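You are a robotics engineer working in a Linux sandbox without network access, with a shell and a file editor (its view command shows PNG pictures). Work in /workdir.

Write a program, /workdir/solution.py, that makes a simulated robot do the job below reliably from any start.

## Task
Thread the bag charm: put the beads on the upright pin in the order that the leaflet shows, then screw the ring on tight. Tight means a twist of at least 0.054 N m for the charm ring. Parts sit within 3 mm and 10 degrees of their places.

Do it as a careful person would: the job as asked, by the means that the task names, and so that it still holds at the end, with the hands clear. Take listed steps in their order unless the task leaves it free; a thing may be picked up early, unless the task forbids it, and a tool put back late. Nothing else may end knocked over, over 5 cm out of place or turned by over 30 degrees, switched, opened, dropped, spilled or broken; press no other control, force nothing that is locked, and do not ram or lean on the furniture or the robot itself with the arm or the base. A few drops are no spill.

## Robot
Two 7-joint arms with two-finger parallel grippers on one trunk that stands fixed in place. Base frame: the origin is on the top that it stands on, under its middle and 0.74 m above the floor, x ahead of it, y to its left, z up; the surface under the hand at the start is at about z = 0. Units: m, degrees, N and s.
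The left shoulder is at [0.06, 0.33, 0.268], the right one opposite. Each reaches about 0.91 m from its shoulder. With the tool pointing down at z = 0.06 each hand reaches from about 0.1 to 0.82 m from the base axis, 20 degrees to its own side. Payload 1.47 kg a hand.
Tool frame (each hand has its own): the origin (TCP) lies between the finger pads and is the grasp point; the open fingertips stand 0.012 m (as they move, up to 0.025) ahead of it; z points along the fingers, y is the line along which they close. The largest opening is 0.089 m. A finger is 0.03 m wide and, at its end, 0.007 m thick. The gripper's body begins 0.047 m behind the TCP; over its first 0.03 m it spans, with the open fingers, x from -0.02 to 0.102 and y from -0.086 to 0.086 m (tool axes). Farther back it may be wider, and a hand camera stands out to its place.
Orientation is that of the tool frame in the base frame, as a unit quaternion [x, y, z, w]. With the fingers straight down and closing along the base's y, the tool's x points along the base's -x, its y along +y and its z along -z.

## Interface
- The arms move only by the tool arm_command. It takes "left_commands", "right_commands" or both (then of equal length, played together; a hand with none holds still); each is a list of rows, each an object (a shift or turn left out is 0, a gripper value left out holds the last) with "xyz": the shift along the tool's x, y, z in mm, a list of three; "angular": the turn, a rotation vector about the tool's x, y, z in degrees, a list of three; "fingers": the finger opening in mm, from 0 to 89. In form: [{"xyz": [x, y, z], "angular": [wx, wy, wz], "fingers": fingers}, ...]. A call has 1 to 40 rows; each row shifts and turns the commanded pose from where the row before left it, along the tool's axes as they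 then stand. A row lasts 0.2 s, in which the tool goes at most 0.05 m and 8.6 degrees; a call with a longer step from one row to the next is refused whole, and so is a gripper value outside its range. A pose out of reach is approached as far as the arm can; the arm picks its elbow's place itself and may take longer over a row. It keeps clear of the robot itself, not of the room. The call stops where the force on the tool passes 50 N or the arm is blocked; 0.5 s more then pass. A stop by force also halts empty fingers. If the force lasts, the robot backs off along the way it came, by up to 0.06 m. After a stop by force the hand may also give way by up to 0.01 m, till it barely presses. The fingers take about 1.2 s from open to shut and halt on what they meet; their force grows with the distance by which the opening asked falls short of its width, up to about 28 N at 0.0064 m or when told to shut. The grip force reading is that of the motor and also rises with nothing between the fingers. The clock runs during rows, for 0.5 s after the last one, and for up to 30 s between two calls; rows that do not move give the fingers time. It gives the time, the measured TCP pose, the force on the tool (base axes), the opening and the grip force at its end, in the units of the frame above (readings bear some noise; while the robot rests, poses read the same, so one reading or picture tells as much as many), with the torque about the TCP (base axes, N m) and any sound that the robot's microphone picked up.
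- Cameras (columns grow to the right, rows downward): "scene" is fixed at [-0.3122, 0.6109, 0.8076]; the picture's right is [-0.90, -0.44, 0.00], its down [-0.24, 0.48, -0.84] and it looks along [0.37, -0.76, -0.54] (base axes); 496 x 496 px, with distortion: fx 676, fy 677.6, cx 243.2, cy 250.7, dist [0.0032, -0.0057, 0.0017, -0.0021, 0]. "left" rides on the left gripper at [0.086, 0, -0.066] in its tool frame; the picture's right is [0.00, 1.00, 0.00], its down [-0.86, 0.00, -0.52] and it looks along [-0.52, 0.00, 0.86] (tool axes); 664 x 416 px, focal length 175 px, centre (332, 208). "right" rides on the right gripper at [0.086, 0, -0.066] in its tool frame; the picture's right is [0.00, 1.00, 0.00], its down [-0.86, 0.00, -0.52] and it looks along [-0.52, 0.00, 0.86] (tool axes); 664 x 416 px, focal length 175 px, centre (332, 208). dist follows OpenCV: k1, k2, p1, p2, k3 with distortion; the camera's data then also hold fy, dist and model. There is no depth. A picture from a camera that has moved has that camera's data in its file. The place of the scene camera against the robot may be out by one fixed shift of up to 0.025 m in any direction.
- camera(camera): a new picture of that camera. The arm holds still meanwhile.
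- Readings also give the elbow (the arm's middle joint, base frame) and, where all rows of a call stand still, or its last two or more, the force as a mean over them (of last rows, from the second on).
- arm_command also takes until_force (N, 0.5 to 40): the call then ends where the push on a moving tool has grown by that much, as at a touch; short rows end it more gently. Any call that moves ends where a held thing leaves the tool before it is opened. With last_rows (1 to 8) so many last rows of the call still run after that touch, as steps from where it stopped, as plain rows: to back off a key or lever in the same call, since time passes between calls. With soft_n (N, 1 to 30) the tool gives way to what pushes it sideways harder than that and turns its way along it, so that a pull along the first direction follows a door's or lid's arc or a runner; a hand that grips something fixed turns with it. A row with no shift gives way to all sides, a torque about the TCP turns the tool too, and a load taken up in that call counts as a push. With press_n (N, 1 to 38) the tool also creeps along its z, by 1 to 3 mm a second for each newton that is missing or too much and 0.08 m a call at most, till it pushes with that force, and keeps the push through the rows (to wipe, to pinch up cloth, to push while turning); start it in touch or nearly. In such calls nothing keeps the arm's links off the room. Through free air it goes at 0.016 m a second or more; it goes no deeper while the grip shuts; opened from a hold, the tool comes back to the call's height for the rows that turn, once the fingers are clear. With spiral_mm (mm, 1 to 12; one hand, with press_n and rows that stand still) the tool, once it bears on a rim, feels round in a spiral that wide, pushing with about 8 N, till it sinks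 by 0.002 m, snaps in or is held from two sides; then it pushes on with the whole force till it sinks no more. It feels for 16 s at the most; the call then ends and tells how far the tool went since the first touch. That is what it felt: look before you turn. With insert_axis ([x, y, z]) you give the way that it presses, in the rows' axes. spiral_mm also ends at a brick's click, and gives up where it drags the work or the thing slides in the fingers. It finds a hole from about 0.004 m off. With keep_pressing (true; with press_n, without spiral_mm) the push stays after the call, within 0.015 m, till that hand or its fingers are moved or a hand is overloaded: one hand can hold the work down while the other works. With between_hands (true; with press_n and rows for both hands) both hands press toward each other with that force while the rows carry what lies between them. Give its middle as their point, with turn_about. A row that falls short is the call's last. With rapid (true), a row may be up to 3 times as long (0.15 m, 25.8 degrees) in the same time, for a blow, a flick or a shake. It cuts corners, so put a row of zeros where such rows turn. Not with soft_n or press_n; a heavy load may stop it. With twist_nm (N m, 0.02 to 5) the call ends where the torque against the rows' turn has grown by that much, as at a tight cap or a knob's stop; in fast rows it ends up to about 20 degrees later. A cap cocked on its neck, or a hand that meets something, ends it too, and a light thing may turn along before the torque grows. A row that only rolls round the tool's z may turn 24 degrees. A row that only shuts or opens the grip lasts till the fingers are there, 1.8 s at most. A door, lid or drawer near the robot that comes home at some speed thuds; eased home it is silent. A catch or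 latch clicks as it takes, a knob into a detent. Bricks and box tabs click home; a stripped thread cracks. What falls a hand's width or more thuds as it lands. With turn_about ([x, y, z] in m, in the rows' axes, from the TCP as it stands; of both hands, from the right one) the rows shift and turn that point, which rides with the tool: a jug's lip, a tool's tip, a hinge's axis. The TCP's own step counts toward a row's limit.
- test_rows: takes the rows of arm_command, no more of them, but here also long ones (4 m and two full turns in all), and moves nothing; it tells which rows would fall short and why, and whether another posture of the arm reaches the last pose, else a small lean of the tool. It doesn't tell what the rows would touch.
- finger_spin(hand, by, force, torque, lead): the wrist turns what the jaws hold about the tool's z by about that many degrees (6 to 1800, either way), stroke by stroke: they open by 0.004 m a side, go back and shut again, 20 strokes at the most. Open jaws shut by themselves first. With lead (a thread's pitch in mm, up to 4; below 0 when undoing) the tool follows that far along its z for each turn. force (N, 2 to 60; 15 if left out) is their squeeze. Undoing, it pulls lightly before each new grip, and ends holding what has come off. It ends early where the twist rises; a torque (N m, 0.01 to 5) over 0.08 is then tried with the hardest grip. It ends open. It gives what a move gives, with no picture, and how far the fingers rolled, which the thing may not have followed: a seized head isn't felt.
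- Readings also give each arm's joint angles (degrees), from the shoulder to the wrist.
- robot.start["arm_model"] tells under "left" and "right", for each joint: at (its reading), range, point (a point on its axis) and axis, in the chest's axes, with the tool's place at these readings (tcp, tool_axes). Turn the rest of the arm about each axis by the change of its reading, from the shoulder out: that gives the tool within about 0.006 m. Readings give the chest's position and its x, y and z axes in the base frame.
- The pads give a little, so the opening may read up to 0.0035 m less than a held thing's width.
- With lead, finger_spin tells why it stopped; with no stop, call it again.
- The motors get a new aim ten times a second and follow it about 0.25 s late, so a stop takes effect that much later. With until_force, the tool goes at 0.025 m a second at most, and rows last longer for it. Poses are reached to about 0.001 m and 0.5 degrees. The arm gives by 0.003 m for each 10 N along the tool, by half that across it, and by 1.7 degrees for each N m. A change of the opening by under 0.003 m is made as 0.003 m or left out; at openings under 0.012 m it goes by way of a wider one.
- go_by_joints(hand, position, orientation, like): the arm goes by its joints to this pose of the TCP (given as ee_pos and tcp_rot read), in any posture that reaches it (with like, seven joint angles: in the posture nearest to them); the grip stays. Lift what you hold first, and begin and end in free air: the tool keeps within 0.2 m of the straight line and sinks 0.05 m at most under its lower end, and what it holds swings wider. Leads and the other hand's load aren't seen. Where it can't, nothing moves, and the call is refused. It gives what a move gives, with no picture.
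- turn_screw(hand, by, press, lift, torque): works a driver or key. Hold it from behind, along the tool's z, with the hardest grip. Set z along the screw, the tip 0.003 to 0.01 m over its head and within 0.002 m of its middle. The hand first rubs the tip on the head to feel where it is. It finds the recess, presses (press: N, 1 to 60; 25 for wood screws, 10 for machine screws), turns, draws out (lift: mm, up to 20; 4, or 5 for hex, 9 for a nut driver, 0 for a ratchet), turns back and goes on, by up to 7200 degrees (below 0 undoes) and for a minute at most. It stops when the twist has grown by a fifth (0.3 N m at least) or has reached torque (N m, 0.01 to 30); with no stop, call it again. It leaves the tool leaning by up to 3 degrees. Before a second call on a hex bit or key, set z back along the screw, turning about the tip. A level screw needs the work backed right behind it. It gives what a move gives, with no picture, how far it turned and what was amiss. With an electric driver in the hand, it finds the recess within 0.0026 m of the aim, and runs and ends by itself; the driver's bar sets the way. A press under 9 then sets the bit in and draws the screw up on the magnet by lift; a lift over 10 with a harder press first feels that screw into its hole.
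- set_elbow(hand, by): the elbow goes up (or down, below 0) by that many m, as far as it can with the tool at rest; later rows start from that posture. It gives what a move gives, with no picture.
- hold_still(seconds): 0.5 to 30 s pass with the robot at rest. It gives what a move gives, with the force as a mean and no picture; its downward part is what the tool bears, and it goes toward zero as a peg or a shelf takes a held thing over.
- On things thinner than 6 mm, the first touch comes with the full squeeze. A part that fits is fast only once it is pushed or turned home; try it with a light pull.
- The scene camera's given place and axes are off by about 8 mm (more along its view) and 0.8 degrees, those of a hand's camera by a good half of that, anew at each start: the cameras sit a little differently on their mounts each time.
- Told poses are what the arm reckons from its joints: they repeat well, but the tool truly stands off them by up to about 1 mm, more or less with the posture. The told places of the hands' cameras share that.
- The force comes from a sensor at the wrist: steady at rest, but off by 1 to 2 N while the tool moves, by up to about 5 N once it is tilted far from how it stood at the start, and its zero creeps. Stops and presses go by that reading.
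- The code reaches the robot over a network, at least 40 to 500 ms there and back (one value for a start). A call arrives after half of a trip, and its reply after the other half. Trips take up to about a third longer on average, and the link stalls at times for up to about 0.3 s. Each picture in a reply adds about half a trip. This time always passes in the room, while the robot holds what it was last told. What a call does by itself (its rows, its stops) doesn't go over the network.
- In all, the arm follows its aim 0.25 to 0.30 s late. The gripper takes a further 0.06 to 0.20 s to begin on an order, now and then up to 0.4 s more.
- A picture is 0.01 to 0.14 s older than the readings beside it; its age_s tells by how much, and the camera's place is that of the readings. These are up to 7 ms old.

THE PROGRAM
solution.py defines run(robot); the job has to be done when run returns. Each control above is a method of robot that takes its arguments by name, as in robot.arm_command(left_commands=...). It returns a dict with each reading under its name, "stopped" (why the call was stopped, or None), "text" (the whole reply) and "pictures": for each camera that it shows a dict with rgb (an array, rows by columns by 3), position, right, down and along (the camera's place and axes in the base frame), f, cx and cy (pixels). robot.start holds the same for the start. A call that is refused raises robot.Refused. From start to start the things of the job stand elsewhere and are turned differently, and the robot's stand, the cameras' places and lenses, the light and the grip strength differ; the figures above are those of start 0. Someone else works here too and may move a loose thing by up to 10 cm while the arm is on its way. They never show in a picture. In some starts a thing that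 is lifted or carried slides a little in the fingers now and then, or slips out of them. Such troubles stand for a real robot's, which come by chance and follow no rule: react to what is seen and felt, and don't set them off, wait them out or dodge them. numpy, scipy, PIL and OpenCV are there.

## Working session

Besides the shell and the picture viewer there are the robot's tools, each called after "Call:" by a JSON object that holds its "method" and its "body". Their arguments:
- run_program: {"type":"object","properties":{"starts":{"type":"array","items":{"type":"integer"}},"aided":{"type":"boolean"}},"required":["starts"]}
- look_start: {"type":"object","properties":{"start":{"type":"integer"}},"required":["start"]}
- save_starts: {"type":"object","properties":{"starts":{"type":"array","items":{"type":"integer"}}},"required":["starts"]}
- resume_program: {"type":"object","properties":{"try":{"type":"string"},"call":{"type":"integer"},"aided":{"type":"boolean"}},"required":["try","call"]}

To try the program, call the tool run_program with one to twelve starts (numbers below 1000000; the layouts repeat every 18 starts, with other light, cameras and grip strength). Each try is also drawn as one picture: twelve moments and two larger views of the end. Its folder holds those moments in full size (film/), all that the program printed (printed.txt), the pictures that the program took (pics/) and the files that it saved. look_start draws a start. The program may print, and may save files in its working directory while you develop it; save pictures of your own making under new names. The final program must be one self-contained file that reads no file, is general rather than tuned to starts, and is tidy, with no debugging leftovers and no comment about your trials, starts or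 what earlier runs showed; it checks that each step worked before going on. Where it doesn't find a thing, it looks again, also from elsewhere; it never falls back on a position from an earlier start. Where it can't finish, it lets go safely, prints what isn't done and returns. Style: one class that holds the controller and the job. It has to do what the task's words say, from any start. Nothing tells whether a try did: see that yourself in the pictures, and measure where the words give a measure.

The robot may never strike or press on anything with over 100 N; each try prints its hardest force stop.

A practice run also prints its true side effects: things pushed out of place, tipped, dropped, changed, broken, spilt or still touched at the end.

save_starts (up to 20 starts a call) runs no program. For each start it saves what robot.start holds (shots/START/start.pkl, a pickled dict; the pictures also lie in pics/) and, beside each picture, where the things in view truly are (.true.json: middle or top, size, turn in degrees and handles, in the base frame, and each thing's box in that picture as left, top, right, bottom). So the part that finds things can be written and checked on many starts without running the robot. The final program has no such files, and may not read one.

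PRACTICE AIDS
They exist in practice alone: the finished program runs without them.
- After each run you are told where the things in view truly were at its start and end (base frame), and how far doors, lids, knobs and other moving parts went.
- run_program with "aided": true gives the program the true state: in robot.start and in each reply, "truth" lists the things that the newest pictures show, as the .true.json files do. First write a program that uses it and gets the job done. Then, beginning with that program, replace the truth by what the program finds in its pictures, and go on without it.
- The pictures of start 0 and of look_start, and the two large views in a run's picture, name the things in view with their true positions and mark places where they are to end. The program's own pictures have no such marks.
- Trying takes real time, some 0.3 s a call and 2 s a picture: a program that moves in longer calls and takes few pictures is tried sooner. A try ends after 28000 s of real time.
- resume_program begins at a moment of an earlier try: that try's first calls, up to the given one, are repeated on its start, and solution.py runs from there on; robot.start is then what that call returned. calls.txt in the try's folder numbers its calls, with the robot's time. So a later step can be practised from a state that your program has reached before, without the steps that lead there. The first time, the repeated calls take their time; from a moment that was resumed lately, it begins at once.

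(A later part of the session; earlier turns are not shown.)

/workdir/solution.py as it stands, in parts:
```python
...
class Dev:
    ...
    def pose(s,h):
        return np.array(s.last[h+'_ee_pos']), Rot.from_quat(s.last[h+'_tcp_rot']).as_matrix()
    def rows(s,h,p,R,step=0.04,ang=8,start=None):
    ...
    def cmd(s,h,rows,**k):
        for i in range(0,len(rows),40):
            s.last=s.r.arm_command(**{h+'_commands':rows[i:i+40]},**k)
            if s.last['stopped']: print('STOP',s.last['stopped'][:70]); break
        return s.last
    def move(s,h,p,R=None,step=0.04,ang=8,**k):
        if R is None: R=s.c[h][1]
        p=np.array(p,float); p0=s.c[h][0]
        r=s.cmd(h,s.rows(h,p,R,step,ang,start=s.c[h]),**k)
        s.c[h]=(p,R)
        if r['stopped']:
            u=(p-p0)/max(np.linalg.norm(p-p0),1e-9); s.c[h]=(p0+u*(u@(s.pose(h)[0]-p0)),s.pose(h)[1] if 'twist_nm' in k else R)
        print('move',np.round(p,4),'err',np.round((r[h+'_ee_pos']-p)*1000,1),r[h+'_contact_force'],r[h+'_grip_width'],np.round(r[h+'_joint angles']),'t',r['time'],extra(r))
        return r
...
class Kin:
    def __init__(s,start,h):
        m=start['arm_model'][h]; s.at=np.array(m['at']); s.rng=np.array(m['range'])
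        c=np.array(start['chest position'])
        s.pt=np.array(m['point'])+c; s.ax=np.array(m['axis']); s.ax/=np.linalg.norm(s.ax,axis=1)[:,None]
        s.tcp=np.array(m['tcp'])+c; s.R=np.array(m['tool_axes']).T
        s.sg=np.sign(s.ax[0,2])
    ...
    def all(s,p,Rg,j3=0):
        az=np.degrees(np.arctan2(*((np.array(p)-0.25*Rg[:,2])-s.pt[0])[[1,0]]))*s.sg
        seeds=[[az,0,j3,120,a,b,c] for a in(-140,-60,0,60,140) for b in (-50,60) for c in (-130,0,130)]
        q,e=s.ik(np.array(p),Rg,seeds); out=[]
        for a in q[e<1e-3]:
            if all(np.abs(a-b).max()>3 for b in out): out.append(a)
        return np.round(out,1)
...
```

View /workdir/pics/m.png

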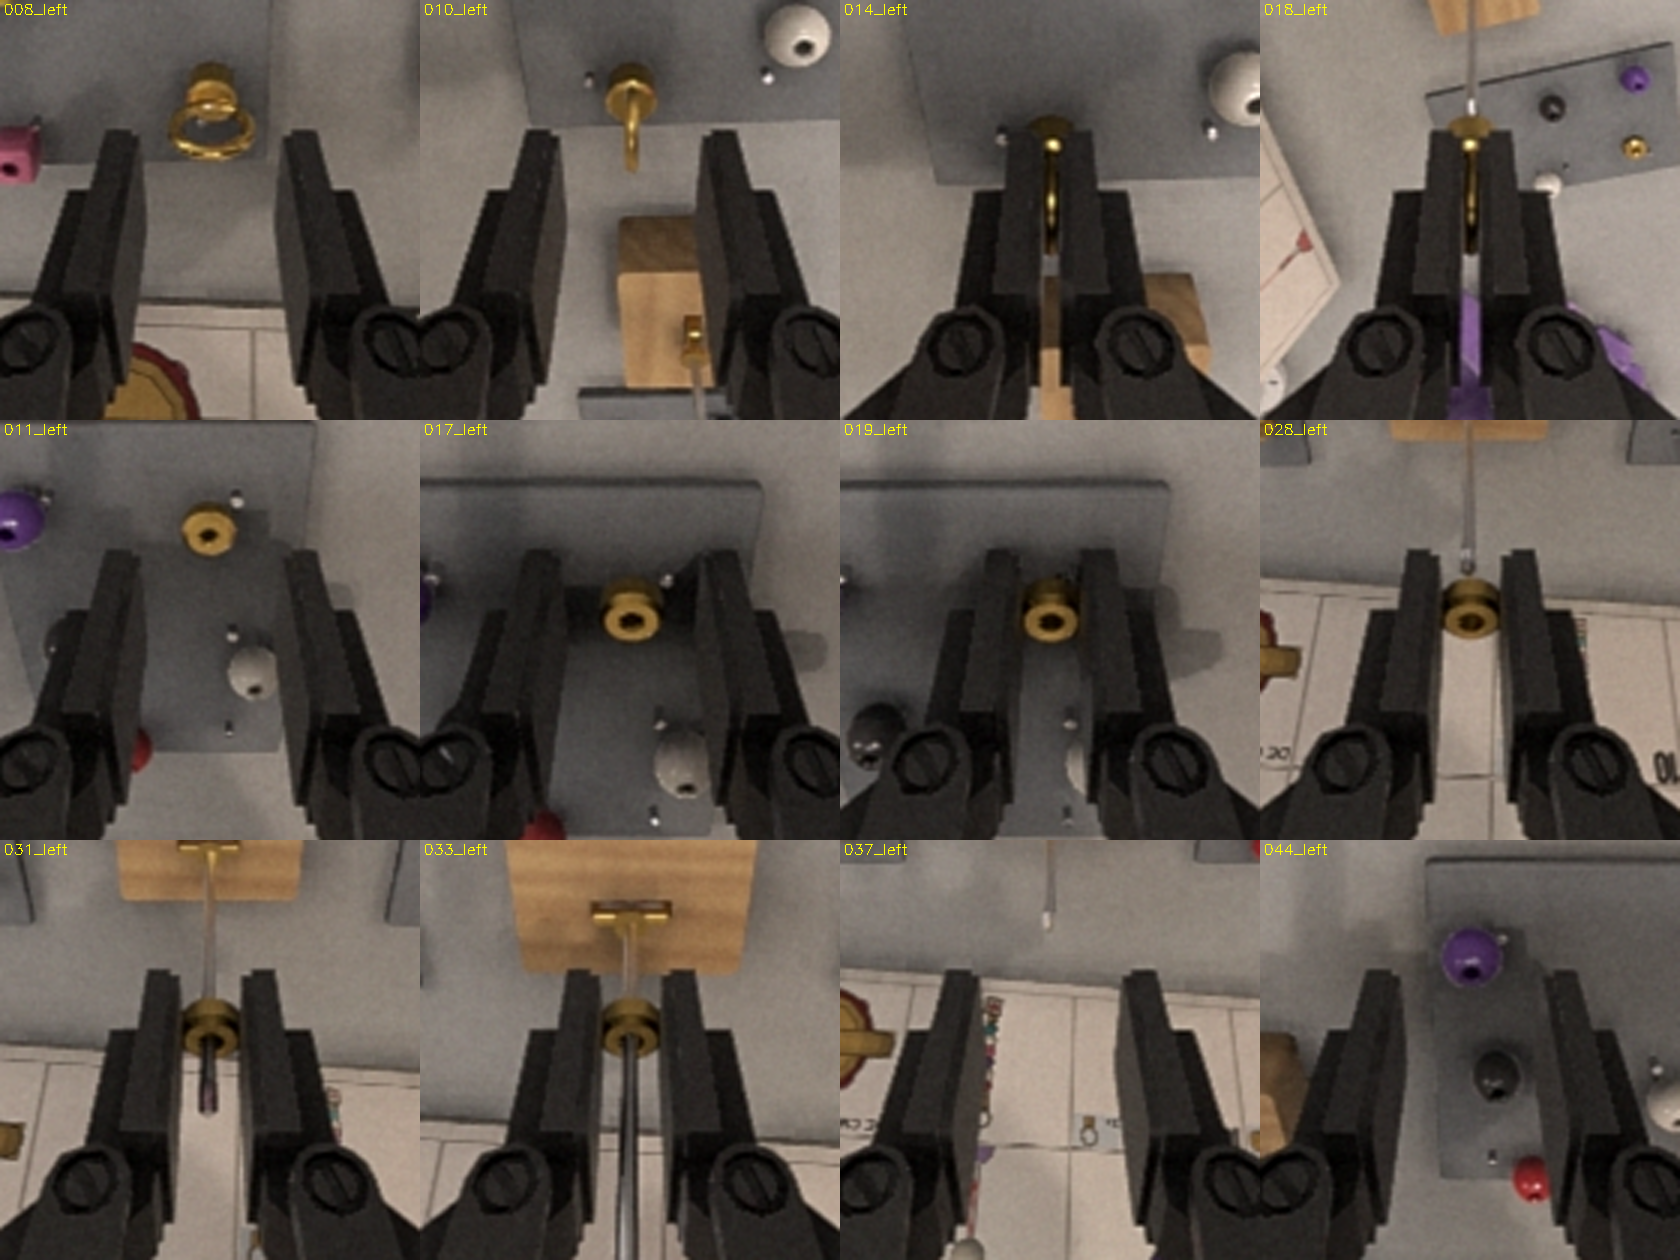

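```bash
mkdir -p /workdir/src && cd /workdir && cat > src/a_head.py <<'EOF'
"""Thread the bag charm: beads onto the pin in the leaflet's order, then screw the ring on.

Parts are taken with the hand leaning by 45 degrees, between the lowest corners of the
fingertips (the "toe"). The hand's camera then looks straight down on what is held, and
the hand can follow a bead all the way down the pin. Lengths are in m, angles in degrees.
"""
import cv2
import numpy as np
from scipy import ndimage, optimize
from scipy.spatial import cKDTree
from scipy.spatial.transform import Rotation

HANDS = ("left", "right")
OTHER = {"left": "right", "right": "left"}
UP = np.array([0.0, 0.0, 1.0])

# The hand.
LEAN = 45.0
TOE = np.array([-0.015, 0.0, 0.0245])
TOE_LIFT = 0.0015
OPENING = 0.026
TRAVEL_Z = 0.19

# The arm as balls (link, x, y, z from the shoulder, radius) in its folded posture.
FOLDED = np.array([0, 0, 0, 180, 0, 0, 0.0])
ARM_BALLS = np.array([
    (1, -0.01, 0.09, 0.0, 0.052), (1, -0.01, 0.07, 0.06, 0.052), (1, -0.01, 0.03, 0.12, 0.052),
    (2, 0.0, 0.0, 0.18, 0.05), (2, 0.02, 0.0, 0.24, 0.05), (2, 0.052, 0.0, 0.293, 0.058),
    (3, 0.052, -0.06, 0.293, 0.05), (3, 0.09, -0.055, 0.24, 0.05), (3, 0.12, -0.02, 0.17, 0.05),
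    (4, 0.13, 0.0, 0.1, 0.045), (4, 0.13, 0.045, 0.03, 0.045), (4, 0.13, 0.05, -0.05, 0.045),
    (5, 0.13, -0.005, -0.05, 0.048), (5, 0.206, 0.0, -0.04, 0.046), (5, 0.206, 0.0, -0.1, 0.042)])
PEDESTAL_BALLS = 5

# The parts: width and height.
SIZE = {"gold": (0.014, 0.008), "ring": (0.014, 0.033), "pink": (0.013, 0.013),
        "yellow": (0.013, 0.013), "teal": (0.016, 0.014), "white": (0.016, 0.014),
        "purple": (0.016, 0.014), "red": (0.016, 0.014), "black": (0.016, 0.014)}
SQUARE = ("pink", "yellow")
MAT_TOP, BLOCK_TOP, COLLAR_TOP, PIN_TOP = 0.006, 0.03, 0.033, 0.14
LEAFLET_TOP, LEAFLET_SLOPE = 0.265, 55.0
TIGHT = 0.054


class CharmThreader:
    """The controller and the job."""

    def __init__(self, robot):
        self.robot = robot
        self.now = dict(robot.start)
        self.random = np.random.default_rng(0)
        self.arm = {}
        for hand in HANDS:
            self.load_arm(hand)
        self.hand = None
        self.pin = None
        self.tag_yaw = None
        self.leaflet = None
        self.parts = []
        self.stack_top = COLLAR_TOP
EOF
cat > src/b_plan.py <<'EOF'

    # ------------------------------------------------------------------ geometry

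    @staticmethod
    def level(heading):
        """The level unit vector with this heading."""
        return np.array([np.cos(np.radians(heading)), np.sin(np.radians(heading)), 0.0])

    @staticmethod
    def bearing(vector):
        return np.degrees(np.arctan2(vector[..., 1], vector[..., 0]))

    @staticmethod
    def wrap(angle, period=360.0):
        return (angle + period / 2) % period - period / 2

    def stance(self, point, heading, lean=LEAN, held=TOE):
        """The tool pose that has the tool's point `held` at `point`, leaning towards `heading`."""
        ahead, c, s = self.level(heading), np.cos(np.radians(lean)), np.sin(np.radians(lean))
        x, z = c * ahead + s * UP, s * ahead - c * UP
        axes = np.column_stack([x, np.cross(z, x), z])
        return point - axes @ held, axes

    @staticmethod
    def finger_reach(opening):
        """How far the fingertips stand ahead of the TCP; they swing on 55 mm links."""
        return np.sqrt(0.055 ** 2 - (opening / 2 - 0.009) ** 2) - 0.0305

    # ------------------------------------------------------------------ kinematics

    def load_arm(self, hand):
        """Restate the robot's arm model for the folded posture."""
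        model, chest = self.robot.start["arm_model"][hand], np.array(self.now["chest position"])
        axes = np.array(model["axis"])
        arm = self.arm[hand] = {
            "at": np.array(model["at"]), "range": np.array(model["range"]),
            "point": np.array(model["point"]) + chest,
            "axis": axes / np.linalg.norm(axes, axis=1, keepdims=True),
            "tcp": np.array(model["tcp"]) + chest, "tool": np.array(model["tool_axes"]).T}
        folded = self.forward(hand, FOLDED[None])
        arm.update({key: folded[key][0] for key in ("point", "axis", "tcp", "tool")}, at=FOLDED)

    def forward(self, hand, joints):
        """Joint places and axes, link turns and the tool pose, for each row of joint angles."""
        arm, count = self.arm[hand], len(joints)
        turn, shift = np.tile(np.eye(3), (count, 1, 1)), np.zeros((count, 3))
        points, axes, turns = [], [], []
        for point, axis, angle in zip(arm["point"], arm["axis"], np.radians(joints - arm["at"]).T):
            points.append(turn @ point + shift)
            axes.append(turn @ axis)
            cross, angle = np.cross(np.eye(3), axis), angle[:, None, None]
            turn = turn @ (np.eye(3) + np.sin(angle) * cross + (1 - np.cos(angle)) * (cross @ cross))
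            shift = points[-1] - turn @ point
            turns.append(turn)
        return {"point": np.stack(points, 1), "axis": np.stack(axes, 1), "turn": np.stack(turns, 1),
                "tcp": turn @ arm["tcp"] + shift, "tool": turn @ arm["tool"]}

    def inverse(self, hand, joints, places, tools, steps):
        """Move each row of joint angles to its tool pose; also tells which rows got there."""
        low, high = self.arm[hand]["range"].T
        for _ in range(steps):
            state = self.forward(hand, joints)
            twist = Rotation.from_matrix(tools @ state["tool"].transpose(0, 2, 1)).as_rotvec()
            error = np.hstack([places - state["tcp"], 0.25 * twist])
            lever = state["tcp"][:, None] - state["point"]
            effect = np.concatenate([np.cross(state["axis"], lever), 0.25 * state["axis"]], 2)
            normal = effect.transpose(0, 2, 1) @ effect + 1e-4 * np.eye(6)
            step = np.degrees(effect @ np.linalg.solve(normal, error[..., None]))[..., 0]
            step /= np.maximum(1, np.abs(step).max(1, keepdims=True) / 20)
            joints = np.clip(joints + step, low, high)
        return joints, np.linalg.norm(error, axis=1) < 0.002

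    # ------------------------------------------------------------------ clearance

    def hand_balls(self, opening):
        """The hand as balls (x, y, z in the tool's axes, radius); the fingers' come last."""
        half, tip = opening / 2, self.finger_reach(opening)
        balls = [(0, 0, -0.16, 0.042), (0, 0, -0.12, 0.044), (0.086, 0, -0.068, 0.02),
                 (0.065, 0, -0.1, 0.018), (-0.045, 0, -0.1, 0.022), (-0.045, 0, -0.125, 0.022)]
        for side in (1, -1):
            balls += [(0, side * 0.03, -0.09, 0.035), (0, side * (half / 2 + 0.036), -0.062, 0.021),
                      (0, side * (half + 0.018), tip - 0.064, 0.02)]
        for side in (1, -1):
            balls += [(x, side * (half + radius), tip - back, radius)
                      for back, radius in ((0.003, 0.0038), (0.01, 0.004), (0.018, 0.0045),
                                           (0.028, 0.006), (0.04, 0.008))
                      for x in np.linspace(radius - 0.016, 0.016 - radius, 4)]
        return np.array(balls)

    def body(self, hand, joints, opening):
        """Centres and radii of the balls of arm and hand, for each row of joint angles."""
        arm, state, balls = self.arm[hand], self.forward(hand, joints), self.hand_balls(opening)
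        link = ARM_BALLS[:, 0].astype(int)
        local = ARM_BALLS[:, 1:4] + arm["point"][0] - arm["point"][link]
        links = state["point"][:, link] + np.einsum("nkij,kj->nki", state["turn"][:, link], local)
        tool = state["tcp"][:, None] + balls[:, :3] @ state["tool"].transpose(0, 2, 1)
        return np.concatenate([links, tool], 1), np.r_[ARM_BALLS[:, 4], balls[:, 3]]

    def posts(self, but=None):
        """What stands about, as upright cylinders (x, y, radius, bottom, top)."""
        posts = [(0.0, 0.0, 0.045, 0.0, 1.5), (0.0, 0.0, 0.07, 0.0, 0.1)]
        for x, y, z in (arm["point"][0] for arm in self.arm.values()):
            posts += [(x + 0.018, y, 0.062, 0.036, 0.13), (x, y, 0.058, 0.1, z + 0.06)]
        if self.leaflet is not None:
            x, y = self.pin[:2]
            posts += [(x, y, 0.036, 0, BLOCK_TOP), (x, y, 0.008, 0, self.stack_top),
                      (x, y, 0.003, 0, PIN_TOP)]
        for part in self.parts:
            if part is not but:
                width, height = SIZE[part["kind"]]
                radius = 0.012 if part["kind"] == "ring" else 0.0085
                posts.append((*part["at"][:2], radius, 0, MAT_TOP + height))
        return np.array(posts)

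    @staticmethod
    def post_distance(points, posts):
        """Distance from each point to each post, and its level part."""
        x, y, z = (points[..., i, None] for i in range(3))
        out = np.hypot(x - posts[:, 0], y - posts[:, 1]) - posts[:, 2]
        over = np.maximum(posts[:, 3] - z, z - posts[:, 4])
        return np.where((out > 0) & (over > 0), np.hypot(out, over), np.maximum(out, over)), out

    def room_distance(self, centres, radii, but):
        """Distance from the centres to the room. Away from the known things it counts as tall."""
        distance, out = self.post_distance(centres, self.posts(but))
        distance, z = distance.min(-1), centres[..., 2]
        if self.leaflet is None:
            return np.minimum(distance, z - LEAFLET_TOP - 0.015)
        floor = np.clip(0.7 * (out.min(-1) - 0.1), np.where(radii > 0.01, 0.0, -1.0), LEAFLET_TOP)
        face = np.maximum((centres - self.leaflet["foot"]) @ self.leaflet["normal"], z - LEAFLET_TOP)
        return np.minimum.reduce([distance, z - floor, face - 0.004])

    def freedom(self, hand, joints, opening, but=None, keep_off=None):
        """Each ball's gap to the nearest obstacle, in radii, for each row of joint angles."""
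        centres, radii = self.body(hand, joints, opening)
        distance = self.room_distance(centres, radii, but)
        distance[:, :PEDESTAL_BALLS - 1] = 1.0
        far = len(ARM_BALLS) - 4
        own = np.linalg.norm(centres[:, far:, None] - centres[:, None, :PEDESTAL_BALLS], axis=3)
        distance[:, far:] = np.minimum(distance[:, far:], (own - radii[:PEDESTAL_BALLS]).min(2) - 0.02)
        if keep_off is not None:
            distance = np.minimum(distance, keep_off.query(centres)[0] - 0.05)
        return distance / radii - 1

    # ------------------------------------------------------------------ planning

    def postures(self, hand, routes):
        """Many ways to follow the routes: the route's number and the joint angles at its poses."""
        arm, seeds = self.arm[hand], max(12, 300 // len(routes))
        number = np.repeat(np.arange(len(routes)), seeds)
        places = np.array([[pose[0] for pose in route["poses"]] for route in routes])[number]
        tools = np.array([[pose[1] for pose in route["poses"]] for route in routes])[number]
        sense = np.sign(arm["axis"][0, 2])
        outward = self.bearing(places[:, 0] - 0.25 * tools[:, 0, :, 2] - arm["point"][0])
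        swivel = self.random.uniform(-110, 110, len(number))
        roll = outward - self.bearing(tools[:, 0, :, 0]) + self.random.uniform(-40, 40, len(number))
        joints = np.tile([0, 0, 0, 120, 0, 70, 0.0], (len(number), 1))
        joints[:, [0, 2, 6]] = sense * self.wrap(np.column_stack([outward + swivel, -swivel, roll]))
        joints[:, 1] = self.random.uniform(-50, 50, len(number))
        joints[::seeds] = self.now[hand + "_joint angles"]
        good, path = np.ones(len(number), bool), []
        for i in range(places.shape[1]):
            joints, there = self.inverse(hand, joints, places[:, i], tools[:, i], 8 if i else 25)
            good &= there
            path.append(joints)
        return number[good], np.stack(path, 1)[good]

    def plans(self, hand, routes, opening, but=None, keep_off=None):
        """The ways in which this hand can get to a route and follow it, each with its cost."""
        balls = self.hand_balls(opening)
        routes = [route for route in routes if all(
            (self.room_distance(place + balls[:, :3] @ tool.T, balls[:, 3], but) > balls[:, 3]).all()
            for place, tool in route["poses"])]
        if not routes:
            return []
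        number, path = self.postures(hand, routes)
        if not len(number):
            return []
        start, (low, high) = np.array(self.now[hand + "_joint angles"]), self.arm[hand]["range"].T
        free = self.freedom(hand, path.reshape(-1, 7), opening, but, keep_off)
        free = free.reshape(*path.shape[:2], -1).min(1)
        slack = np.minimum(path - low, high - path)
        slack[..., 3] = np.minimum(slack[..., 3], (path[..., 3] - 25) / 2)
        cost = (np.exp(-5 * free).sum(1) + np.exp(-slack.min(1) / 6).sum(1)
                + 0.002 * np.abs(np.diff(path, axis=1))[..., :6].max(2, initial=0).sum(1)
                + 0.001 * np.abs(path[:, 0] - start).max(1)
                + np.array([route["cost"] for route in routes])[number])
        found = []
        for i in [i for i in np.argsort(cost) if free[i].min() > 0][:40]:
            way = np.linspace(start, path[i, 0], 4 + int(np.abs(path[i, 0] - start).max() / 6))
            on_way = self.freedom(hand, way, self.now[hand + "_grip_width"], but)
            if (on_way >= np.minimum(0.3, np.minimum(on_way[0], on_way[-1]) - 0.05)).all():
                found.append({"hand": hand, "route": routes[number[i]], "cost": cost[i],
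                              "entry": path[i, 0], "sweep": np.vstack([way[1::2], path[i]])})
                if len(found) == 3:
                    break
        return found

    def go_to(self, hands, routes, opening, but=None):
        """Bring the best-placed hand to the first pose of the best route, and return that route."""
        plans = [plan for hand in hands for plan in self.plans(hand, routes, opening, but)]
        for plan in sorted(plans, key=lambda p: p["cost"] + 0.2 * (p["hand"] != self.hand)):
            if self.make_way(plan) and self.swing(plan["hand"], plan["entry"]):
                self.hand = plan["hand"]
                return plan["route"]
        return None

    def make_way(self, plan):
        """Take the idle arm out of the space that the plan sweeps, and from over the pin."""
        idle = OTHER[plan["hand"]]
        centres, radii = self.body(plan["hand"], plan["sweep"], OPENING)
        over_pin = self.pin * [1, 1, 0] + np.outer(np.arange(0.15, 0.6, 0.03), UP)
        taken = cKDTree(np.vstack([centres[:, radii > 0.015].reshape(-1, 3), over_pin]))
        opening = self.now[idle + "_grip_width"]
        centres, radii = self.body(idle, np.array([self.now[idle + "_joint angles"]]), opening)
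        if (taken.query(centres[0])[0] - radii).min() > 0.07:
            return True
        shoulder = self.arm[idle]["point"][0]
        heading = self.bearing(self.pose(idle)[1][:, 0])
        routes = [{"cost": 0.0, "poses": [self.stance(
            shoulder + out * self.level(np.sign(shoulder[1]) * side) + 0.06 * UP, heading + turn, lean)]}
            for out in (0.3, 0.42) for side in (-40, 0, 40, 80, 110)
            for turn in (-40, 0, 40) for lean in (10, LEAN)]
        return any(self.swing(idle, away["entry"])
                   for away in self.plans(idle, routes, opening, keep_off=taken))

    # ------------------------------------------------------------------ motion

    def pose(self, hand=None):
        hand = hand or self.hand
        return np.array(self.now[hand + "_ee_pos"]), Rotation.from_quat(self.now[hand + "_tcp_rot"]).as_matrix()

    def where(self, held=TOE):
        """Where a point of the working hand is."""
        place, tool = self.pose()
        return place + tool @ held

    def reading(self, name):
        return np.array(self.now[f"{self.hand}_{name}"])

    def swing(self, hand, joints):
        """Go to these joint angles in hops short enough to stay on the way that was checked."""
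        start = np.array(self.now[hand + "_joint angles"])
        hops = np.linspace(start, joints, 2 + int(np.abs(joints - start).max() / 70))[1:]
        state = self.forward(hand, hops)
        for like, place, tool in zip(hops, state["tcp"], state["tool"]):
            try:
                self.now.update(self.robot.go_by_joints(
                    hand=hand, position=place.tolist(), like=like.tolist(),
                    orientation=Rotation.from_matrix(tool).as_quat().tolist()))
            except self.robot.Refused:
                return False
            if self.now["stopped"]:
                return False
        return True

    def command(self, rows, **options):
        """Play rows with the working hand; True unless something stopped them."""
        for first in range(0, len(rows), 40):
            self.now.update(self.robot.arm_command(
                **{self.hand + "_commands": rows[first:first + 40]}, **options))
            if self.now["stopped"]:
                return False
        return True

    def move(self, *poses, step=0.02, **options):
        """Go through the poses in straight lines; True if the hand got to the last."""
        rows, (place, tool) = [], self.pose()
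        for goal, goal_tool in poses:
            shift, twist = goal - place, Rotation.from_matrix(tool.T @ goal_tool).as_rotvec()
            count = 1 + int(max(np.linalg.norm(shift) / step, np.degrees(np.linalg.norm(twist)) / 6))
            for i in range(count):
                axes = tool @ Rotation.from_rotvec(twist * i / count).as_matrix()
                rows.append({"xyz": (1000 * shift @ axes / count).tolist(),
                             "angular": (np.degrees(twist) / count).tolist()})
            place, tool = goal, goal_tool
        return self.command(rows, **options) and np.linalg.norm(self.pose()[0] - place) < 0.003

    def shift(self, by, **options):
        place, tool = self.pose()
        return self.move((place + by, tool), **options)

    def feel_down(self, depth, step=0.001):
        """Lower the hand gently; True if it met something."""
        self.shift(-depth * UP, step=step, until_force=3)
        return bool(self.now["stopped"])

    def settle(self, place, tool):
        """Come down on a pose more exactly than one move does."""
        for _ in range(4):
            self.move((place + 0.002 * UP, tool), (place, tool), step=0.0015)
            if np.linalg.norm((self.pose()[0] - place)[:2]) < 0.0003:
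                break

    def rise(self, height=TRAVEL_Z):
        return self.shift(max(0.0, height - self.where()[2]) * UP)

    def fingers(self, opening):
        self.command([{"fingers": 1000 * opening}])
        return float(self.reading("grip_width"))

    def holds(self, kind):
        return -0.003 < self.reading("grip_width") - SIZE[kind][0] < 0.0012
EOF
cat > src/d_job.py <<'EOF'

    # ------------------------------------------------------------------ picking

    def pedestal_gap(self, pose, opening):
        """Distance from the fingers' leading edges to the nearer pedestal."""
        back = np.arange(0, 0.04, 0.002)
        edges = np.array([(0.015, side * opening / 2, self.finger_reach(opening) - b)
                          for side in (1, -1) for b in back])
        return self.post_distance(pose[0] + edges @ pose[1].T, self.posts()[[2, 4]])[0].min()

    def pick_route(self, part, heading):
        """How to take a part from this heading, or None.

        The robot keeps its fingers 10 mm off the pedestals. Beside one, they come in wider,
        which draws them back, and take the part a little ahead of the toe.
        """
        toe = part["at"] * [1, 1, 0] + (MAT_TOP + TOE_LIFT) * UP
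        for opening, ahead in ((OPENING, 0), (0.034, 0.002), (0.044, 0.003), (0.054, 0.003),
                               (0.06, 0.004), (0.066, 0.005), (0.074, 0.006), (0.08, 0.008)):
            place, tool = grip = self.stance(toe - ahead * self.level(heading), heading)
            if self.pedestal_gap(grip, opening) > 0.0105 and self.pedestal_gap(grip, 0.014) > 0.002:
                break
        else:
            return None
        hover = (place - 0.06 * tool[:, 2], tool)
        high = (hover[0] + (TRAVEL_Z - 0.05) * UP, tool)
        balls = np.vstack([self.hand_balls(width) for width in np.linspace(0.016, opening, 5)])
        carried = [(*(tool.T @ (toe - place + 0.005 * UP) - [0, 0, back]), 0.008) for back in (0.015, 0.03, 0.045)]
        balls = np.vstack([balls[balls[:, 3] < 0.01], carried])
        others = self.posts(part)[6:]
        gap = (self.post_distance(place + balls[:, :3] @ tool.T, others)[0].min(1) - balls[:, 3]).min()
        return {"poses": [high, hover, grip], "heading": heading, "opening": opening, "ahead": ahead,
                "cost": 200 * ahead + 2 * np.exp(-gap / 0.002)}

    def pick_routes(self, part):
        if part["kind"] in SQUARE:
            turns = [(part["yaw"] + quarter + off, off) for quarter in range(0, 360, 90) for off in (-16, -8, 0, 8, 16)]
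        elif part["kind"] == "ring":
            turns = [(part["yaw"] + half + off, off / 2) for half in (0, 180) for off in range(-24, 25, 8)]
        else:
            turns = [(heading + self.random.uniform(0, 6), 0) for heading in range(0, 360, 6)]
        routes = [(self.pick_route(part, heading), off) for heading, off in turns]
        return [dict(route, cost=route["cost"] + (off / 12) ** 2) for route, off in routes if route]

    def pick(self, part):
        """Take the part and lift it; gives the middle of its foot in the tool's axes, or None."""
        kind = part["kind"]
        route = self.go_to(self.threaders, self.pick_routes(part), OPENING, part)
        if route is None:
            return None
        self.fingers(route["opening"])
        if not self.move(route["poses"][1]) or not self.look_closely(part):
            self.rise()
            return None
        route = self.pick_route(part, route["heading"]) or route
        (_, hover, (place, tool)), opening = route["poses"], route["opening"]
        self.fingers(opening)
        self.move(hover, (place - 0.03 * tool[:, 2], tool))
        self.move((place, tool), step=0.003, until_force=4)
        self.feel_down(0.014)
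        drawn_back = (TOE[2] - self.finger_reach(opening)) * np.cos(np.radians(LEAN))
        ground = min(self.where()[2] + drawn_back, MAT_TOP + 0.0015)
        self.shift((TOE_LIFT + drawn_back) * UP)
        self.fingers(0)
        if not self.holds(kind) or np.linalg.norm(self.reading("contact_force")) > 8:
            self.fingers(opening)
            self.shift(0.003 * UP)
            self.fingers(0)
        foot = self.where() * [1, 1, 0] + route["ahead"] * self.level(route["heading"]) + ground * UP
        foot = (foot - self.pose()[0]) @ tool
        if not self.holds(kind):
            self.fingers(opening)
        self.shift(-0.06 * tool[:, 2], step=0.008)
        self.rise()
        return foot if self.holds(kind) else None

    # ------------------------------------------------------------------ threading

    def thread_routes(self, kind):
        """Poses from which to sight the pin, and then over and down it, for each heading."""
        routes = []
        for turn in range(0, 360, 10):
            heading = self.tag_yaw + turn
            ahead, left = self.level(heading), self.level(heading + 90)
            spots = [(0.05, 0.035, TRAVEL_Z), (0.05, 0.035, 0.12), (0.05, -0.035, 0.12),
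                     (0, 0, PIN_TOP + 0.025), (0, 0, min(self.stack_top + 0.012, PIN_TOP))]
            poses = [self.stance(self.pin * [1, 1, 0] - back * ahead + side * left + z * UP, heading)
                     for back, side, z in spots]
            askew = abs(self.wrap(turn, 90)) if kind in SQUARE else 0
            routes.append({"poses": poses, "heading": heading, "cost": min(askew, 15) / 4})
        return routes

    def thread(self, kind, foot):
        """Put the held part over the pin's tip; True once it is on."""
        route = self.go_to([self.hand], self.thread_routes(kind), SIZE[kind][0])
        if route is None or not self.holds(kind):
            return False
        heading = route["heading"]
        tip, foot = self.sight(kind, route, foot)
        ahead, left = self.level(heading), self.level(heading + 90)
        self.rise(PIN_TOP + 0.02)
        self.move(self.stance(tip + 0.015 * UP, heading, held=foot))
        spots = [(0.0, 0.0)] + [(radius, angle) for radius, count in ((0.0012, 6), (0.0023, 12))
                                for angle in np.arange(count) * 360 / count]
        for radius, angle in spots:
            aim = tip + radius * self.level(heading + angle)
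            self.settle(*self.stance(aim + 0.005 * UP, heading, held=foot))
            self.over_tip()
            met = self.feel_down(0.014)
            if not self.holds(kind):
                return False
            if self.where(foot)[2] < PIN_TOP - (0.002 if kind == "ring" else 0.005):
                self.foot = foot
                return True
            self.shift(0.005 * UP)
        self.rise()
        return False

    def lower_bead(self, kind, foot):
        """Carry the bead down the pin and let it go on the stack."""
        self.feel_down(max(0.0, self.where(foot)[2] - self.stack_top - 0.005), step=0.004)
        self.feel_down(0.01)
        self.fingers(OPENING)
        self.stack_top += SIZE[kind][1]
        self.shift(0.01 * UP, step=0.004)
        self.rise()

    # ------------------------------------------------------------------ the ring

    def screw_routes(self, yaw):
        routes = []
        for half in (0, 180):
            for first in range(-120, 1, 20):
                over = self.pin * [1, 1, 0]
                poses = [self.stance(over + z * UP, yaw + half + turn, 0, np.zeros(3))
                         for z, turn in ((0.24, 0), (0.174, 0), (0.174, first), (0.174, first + 60), (0.174, first + 120))]
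                routes.append({"poses": poses, "heading": yaw + half, "first": first, "cost": 0.0})
        return routes

    # ------------------------------------------------------------------ the job

    def put_on(self, kind):
        for _ in range(4):
            part = self.choose(kind)
            foot = self.pick(part)
            if foot is None:
                continue
            self.parts = [other for other in self.parts if other is not part]
            if self.thread(kind, foot):
                return
            raise RuntimeError("threading failed")
        raise RuntimeError("pick failed")

    def work(self):
        order = self.survey()
        self.threaders = [hand for hand in HANDS if self.plans(hand, self.thread_routes("white"), OPENING)]
        for kind in order:
            self.put_on(kind)
            self.lower_bead(kind, self.foot)
        self.put_on("ring")
        self.screw()
EOF
cat > dev/hooks_aided.py <<'EOF'

import pickle, time, traceback
np.set_printoptions(suppress=True, linewidth=200, precision=4)
class Spy:
    def __init__(s, robot): s._r=robot; s.start=robot.start; s.Refused=robot.Refused; s.out=open('trace.txt','w')
    def __getattr__(s, name):
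        f=getattr(s._r,name)
        def call(**k):
            try: r=f(**k)
            except s.Refused as e:
                print('  REFUSED',name,e,file=s.out); raise
            if name!='camera' and name!='test_rows':
                h=k.get('hand') or ('left' if 'left_commands' in k else 'right' if 'right_commands' in k else s.h); s.h=h
                ex=[l[:170] for l in r['text'].split('\n') if not l.startswith(('left_','right_','time','chest','left joints','right joints','stops so far'))]
                rows=k.get(h+'_commands',[])
                print('  %s %s n%d %s t%.0f'%(name[:3],h[0],len(rows),{a:b for a,b in k.items() if a in('until_force','twist_nm')} or rows[0].get('fingers','') if rows else '',r['time']),r[h+'_ee_pos'],'F',r[h+'_contact_force'],'Tz',r[h+'_torque'][2],'w',r[h+'_grip_width'],np.round(r[h+'_joint angles']).astype(int),ex or '',file=s.out,flush=True)
            return r
        return call
class Aided(CharmThreader):
    log=[]
    def say(s,*a): print(*a,file=s.robot.out,flush=True)
    def snap(s,tag,cam=None):
        r=s.robot.camera(camera=cam or s.hand); s.T=r.get('truth',[])
        s.log.append(dict(tag=tag,hand=s.hand,pic=r['pictures'][cam or s.hand],truth=s.T,now={k:v for k,v in s.now.items() if k not in('pictures','truth','arm_model')}))
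        return r['pictures'][cam or s.hand]
    def show(s,*names):
        for t in s.T:
            if any(n in t['name'] for n in names): s.say('   T',t['name'],t['centre'],t.get('yaw'),t.get('tilt'))
    def tparts(s,T):
        return [dict(kind='ring' if 'ring' in t['name'] else t['name'].split()[0],at=np.array(t['centre']),yaw=t.get('yaw',0)) for t in T if ('bead' in t['name'] or t['name']=='charm ring') and t['centre'][2]<0.03]
    def go_to(s,*a,**k):
        t=time.time(); r=super().go_to(*a,**k); s.say('GO',s.hand,r and {k:np.round(v,3) for k,v in r.items() if k!='poses'},'%.1fs'%(time.time()-t)); return r
    def plans(s,hand,*a,**k):
        r=super().plans(hand,*a,**k); s.say(' plans',hand,[(round(p['cost'],2),np.round(p['entry']).astype(int).tolist()) for p in r[:1]]); return r
    def survey(s):
        T=s.robot.start['truth']; b=s.now['right_ee_pos'][0]>0.2
        s.pin=np.array([0.504,0.33,0.14] if b else [0.176,-0.29,0.14]); s.tag_yaw=45 if b else -90
        for s.hand in HANDS: s.rise(0.33); s.snap('start'); s.fingers(OPENING)
        s.hand=None
        base=s.pin*[1,1,0]
        r=s.go_to(HANDS,[dict(cost=abs(o)/60,heading=s.tag_yaw+h,poses=[s.stance(base-0.12*s.level(s.tag_yaw+h)+0.31*UP,s.tag_yaw+h+o)]) for h in (0,180) for o in (-40,-20,0,20,40)],OPENING)
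        s.snap('over'); T=s.T+T
        L=[t for t in T if t['name']=='bag charm leaflet'][0]; back=s.level(L['yaw']+90)
        s.leaflet=dict(foot=np.array(L['centre'])*[1,1,0]-0.0965*back,normal=-back*np.sin(np.radians(55))+UP*np.cos(np.radians(55)))
        s.parts=s.tparts(s.robot.start['truth']); h=r['heading']; u=s.level(h)
        for back_ in (0.15,0.0):
            s.go_to([s.hand],[dict(cost=abs(o)/60,poses=[s.stance(base-back_*u+0.18*UP,h+o)]) for o in (-40,-20,0,20,40)],OPENING); s.snap('mat')
        al=s.level(L['yaw']); al*=np.sign(al@u)
        for d in (0.02,-0.16):
            s.go_to([s.hand],[dict(cost=abs(o)/60+e*10,poses=[s.stance(s.leaflet['foot']+d*al+(0.03-e)*back+0.19*UP,h+o)]) for o in (-40,-20,0,20,40) for e in (0,0.03,0.06)],OPENING); s.snap('leaflet')
        return ORDER
    def choose(s,kind):
        s.say('==',kind)
        return min([p for p in s.parts if p['kind']==kind],key=lambda p:p['at']@s.level(s.tag_yaw))
    def look_closely(s,part):
        s.snap('hover '+part['kind']); s.show(part['kind']+' ' if part['kind']!='ring' else 'charm ring')
        n=min([p for p in s.tparts(s.T) if p['kind']==part['kind']],key=lambda p:np.linalg.norm(p['at']-part['at']))
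        d=np.linalg.norm(n['at']-part['at']); part.update(n)
        if d>0.006: print('MOVED',part)
        return d<0.006
    def sight(s,kind,route,foot):
        nm='charm ring' if kind=='ring' else kind+' '
        p=route['poses']
        s.move(p[1]); s.snap('sight '+kind); s.move(p[2]); s.snap('sight '+kind); s.show(nm,'charm pin')
        pin=[t for t in s.T if t['name']=='charm pin']
        c=min([np.array(t['centre']) for t in s.T if t['name'].startswith(nm)],key=lambda c:np.linalg.norm(c-s.where()),default=s.where(foot))
        d=(c-s.where(foot)); s.say('held off',d*1000)
        a=s.level(route['heading']); foot=foot+(a*(a@d))@s.pose()[1]
        s.kind=kind
        return s.pin+(1.5*(np.array(pin[0]['centre'])-s.pin)*[1,1,0] if pin else 0),foot
    def over_tip(s):
        s.snap('tip '+s.kind)
    def lower_bead(s,kind,foot):
        super().lower_bead(kind,foot); s.snap('done '+kind); s.show(kind+' ','charm pin')
    def screw(s):
        s.snap('seated'); s.show('charm ring','charm pin')
        s.fingers(OPENING); s.shift(-0.06*s.pose()[1][:,2],step=0.006); s.snap('released'); s.show('charm ring','charm pin'); s.rise(0.21)
        yaw=[t for t in s.T if t['name']=='charm ring'][0]['yaw']
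        r=s.go_to(HANDS,s.screw_routes(yaw),0.034)
        s.fingers(0.034); s.snap('ringtop'); s.show('charm ring','charm pin'); s.move(r['poses'][1],step=0.005); s.fingers(0); s.snap('ringheld'); s.show('charm ring','charm pin')
        for i in range(3):
            rr=s.robot.finger_spin(hand=s.hand,by=900,force=15,torque=0.075,lead=0.7); s.now.update(rr); s.say(rr['text'][-600:]); s.snap('spun'); s.show('charm ring','charm pin')
        s.fingers(0.034); s.rise(0.25); s.snap('end'); s.show('charm ring','charm pin')
ORDER=['gold','teal','white','pink','purple','white','red','gold']
def run(robot):
    j=Aided(Spy(robot))
    try: j.work()
    except Exception: print(traceback.format_exc()[-700:])
    pickle.dump(j.log,open('log.pkl','wb'))
EOF
cat src/a_head.py src/b_plan.py src/d_job.py dev/hooks_aided.py > solution.py
cat > dev/fake.py <<'EOF'
import sys,pickle,json,numpy as np,os
sys.path.insert(0,'/workdir')
import solution as S
from scipy.spatial.transform import Rotation as Rot
class Fake:
    class Refused(Exception): pass
    def __init__(s,n):
        s.start=pickle.load(open(f'/workdir/shots/{n}/start.pkl','rb')); th={}
        for c in ['scene','left','right']:
            for t in json.load(open(f'/workdir/shots/{n}/pics/000_{c}.true.json'))['things']:
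                if 'centre' in t: th[(t['name'],tuple(t['centre']))]=t
        s.start['truth']=list(th.values()); s.st=dict(s.start,text=''); s.k=S.CharmThreader(s)
    def setq(s,h,q):
        f=s.k.forward(h,q[None]); s.st[h+'_joint angles']=q.tolist(); s.st[h+'_ee_pos']=f['tcp'][0].round(4).tolist(); s.st[h+'_tcp_rot']=Rot.from_matrix(f['tool'][0]).as_quat()
    def go_by_joints(s,hand,position,orientation,like): s.setq(hand,np.array(like)); s.st['stopped']=None; return dict(s.st)
    def camera(s,camera): return dict(pictures=s.start['pictures'],truth=[t for t in s.start['truth'] if s.st[camera+'_grip_width']>0.02])
    def finger_spin(s,**k): return dict(s.st)
    def arm_command(s,until_force=None,**k):
        h='left' if 'left_commands' in k else 'right'; p=np.array(s.st[h+'_ee_pos']); R=Rot.from_quat(s.st[h+'_tcp_rot']).as_matrix(); q=np.array([s.st[h+'_joint angles']]); s.st['stopped']=None
        for r in k[h+'_commands']:
            p=p+R@np.array(r.get('xyz',[0,0,0]))/1000; R=R@Rot.from_rotvec(r.get('angular',[0,0,0]),degrees=True).as_matrix()
            if 'fingers' in r: s.st[h+'_grip_width']=max(0.0135,r['fingers']/1000)
            q,_=s.k.inverse(h,q,p[None],R[None],4)
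            if until_force and (p+R@S.TOE)[2]<0.0062: s.st['stopped']='force'; break
        s.setq(h,q[0]); return dict(s.st)
os.chdir('/tmp')
for n in sys.argv[1:]:
    S.run(Fake(int(n))); os.system('grep -v "^  " /tmp/trace.txt | grep -v "held off" | sed "s/np.float64//g; s/np.int64//g"')
EOF
time python3 dev/fake.py 5
```

```text
 plans left [((0.11), [83, -21, -7, 139, 23, 20, -33])]
 plans right [((0.21), [-11, -50, -39, 136, 9, 113, -120])]
 plans right [((0.11), [17, -42, -32, 124, -29, 100, 130])]
GO left {'cost': (0.0), 'heading': (-90)} 0.5s
 plans left [((0.06), [125, -20, -48, 156, 18, -6, -37])]
GO left {'cost': (0.0)} 0.1s
 plans left [((0.09), [35, 18, 43, 126, -8, -3, -10])]
 plans right [((0.06), [46, -35, -46, 125, -67, 98, 110])]
GO left {'cost': (0.0)} 0.4s
 plans left [((0.02), [16, 28, 54, 116, -5, 6, -28])]
GO left {'cost': (0.0)} 0.1s
 plans left [((0.07), [-54, 31, 109, 149, -7, 5, -35])]
GO left {'cost': (0.0)} 0.1s
 plans left [((0.18), [-3, 35, 76, 123, -4, 14, -46])]
 plans right [((0.4), [-2, -24, 40, 141, -6, 98, 151])]
== gold
 plans left [((0.22), [-57, 40, 115, 156, -11, 12, -40])]
 plans right [((0.41), [90, 1, -21, 120, -11, 102, 166])]
GO left {'heading': (254.892), 'opening': (0.026), 'ahead': (0), 'cost': (0.042)} 0.4s
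 plans left [((0.35), [-1, 32, 75, 123, 6, 14, -54])]
GO left {'heading': (250), 'cost': (0.0)} 0.2s
== teal
 plans left []
 plans right [((2.15), [48, 43, -127, 145, 15, 109, 152])]
 plans left [((0.06), [22, -17, 14, 115, 10, 73, -37])]
GO right {'heading': (105.623), 'opening': (0.066), 'ahead': (0.005), 'cost': (1.001)} 0.5s
 plans right [((0.44), [142, 33, -121, 139, 5, 101, 145])]
GO right {'heading': (220), 'cost': (0.0)} 0.3s
== white
 plans left [((0.14), [52, -9, 7, 138, 60, 52, -110])]
 plans right [((0.3), [147, 31, -102, 125, 21, 109, 163])]
 plans left [((0.02), [4, -17, -5, 116, 4, 72, -32])]
GO right {'heading': (225.271), 'opening': (0.026), 'ahead': (0), 'cost': (0.0)} 0.9s
 plans right [((0.43), [149, 28, -126, 139, 2, 100, 150])]
GO right {'heading': (220), 'cost': (0.0)} 0.3s
== pink
 plans left []
 plans right [((1.28), [40, 33, -118, 135, 27, 111, 174])]
GO right {'heading': (90.0), 'opening': (0.026), 'ahead': (0), 'cost': (0.057)} 0.6s
 plans right [((0.95), [65, -34, -57, 139, -12, 106, -154])]
GO right {'heading': (180), 'cost': (0.0)} 0.3s
== purple
 plans left []
 plans right [((0.17), [106, -47, -59, 145, -4, 96, -126])]
GO right {'heading': (195.81), 'opening': (0.026), 'ahead': (0), 'cost': (0.0)} 0.6s
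 plans right [((0.25), [107, -50, -67, 135, -27, 116, -152])]
GO right {'heading': (220), 'cost': (0.0)} 0.3s
== white
 plans left []
 plans right [((0.49), [-7, -83, -63, 152, -18, 103, -94])]
GO right {'heading': (70.681), 'opening': (0.026), 'ahead': (0), 'cost': (0.127)} 0.3s
 plans right [((0.25), [50, -69, -63, 147, -17, 108, -114])]
GO right {'heading': (140), 'cost': (0.0)} 0.2s
== red
 plans left [((0.34), [63, -15, 8, 147, 75, 19, -90])]
 plans right [((0.5), [62, -65, -58, 157, -5, 79, -95])]
GO right {'heading': (128.253), 'opening': (0.026), 'ahead': (0), 'cost': (0.0)} 0.3s
 plans right [((0.18), [51, -72, -64, 147, -17, 109, -112])]
GO right {'heading': (140), 'cost': (0.0)} 0.2s
== gold
 plans left []
 plans right [((0.17), [45, -82, -66, 135, -30, 131, -122])]
GO right {'heading': (143.932), 'opening': (0.026), 'ahead': (0), 'cost': (0.0)} 0.3s
 plans right [((0.16), [54, -77, -64, 146, -19, 110, -108])]
GO right {'heading': (140), 'cost': (0.0)} 0.2s
== ring
 plans left []
 plans right [((0.27), [22, -86, -68, 143, -24, 104, -90])]
GO right {'heading': (87.0), 'opening': (0.026), 'ahead': (0), 'cost': (0.0)} 0.4s
 plans right [((0.16), [56, -81, -65, 146, -20, 112, -104])]
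GO right {'heading': (140), 'cost': (0.0)} 0.3s
 plans left []
 plans right []
GO right None 0.0s
Traceback (most recent call last):
  File "/workdir/solution.py", line 610, in run
    try: j.work()
         ~~~~~~^^
  File "/workdir/solution.py", line 523, in work
    self.screw()
    ~~~~~~~~~~^^
  File "/workdir/solution.py", line 603, in screw
    s.fingers(0.034); s.snap('ringtop'); s.show('charm ring','charm pin'); s.move(r['poses'][1],step=0.005); s.fingers(0); s.snap('ringheld'); s.show('charm ring','charm pin')
                                                                                  ~^^^^^^^^^
TypeError: 'NoneType' object is not subscriptable

real	0m12.951s
user	0m12.427s
sys	0m0.473s
```

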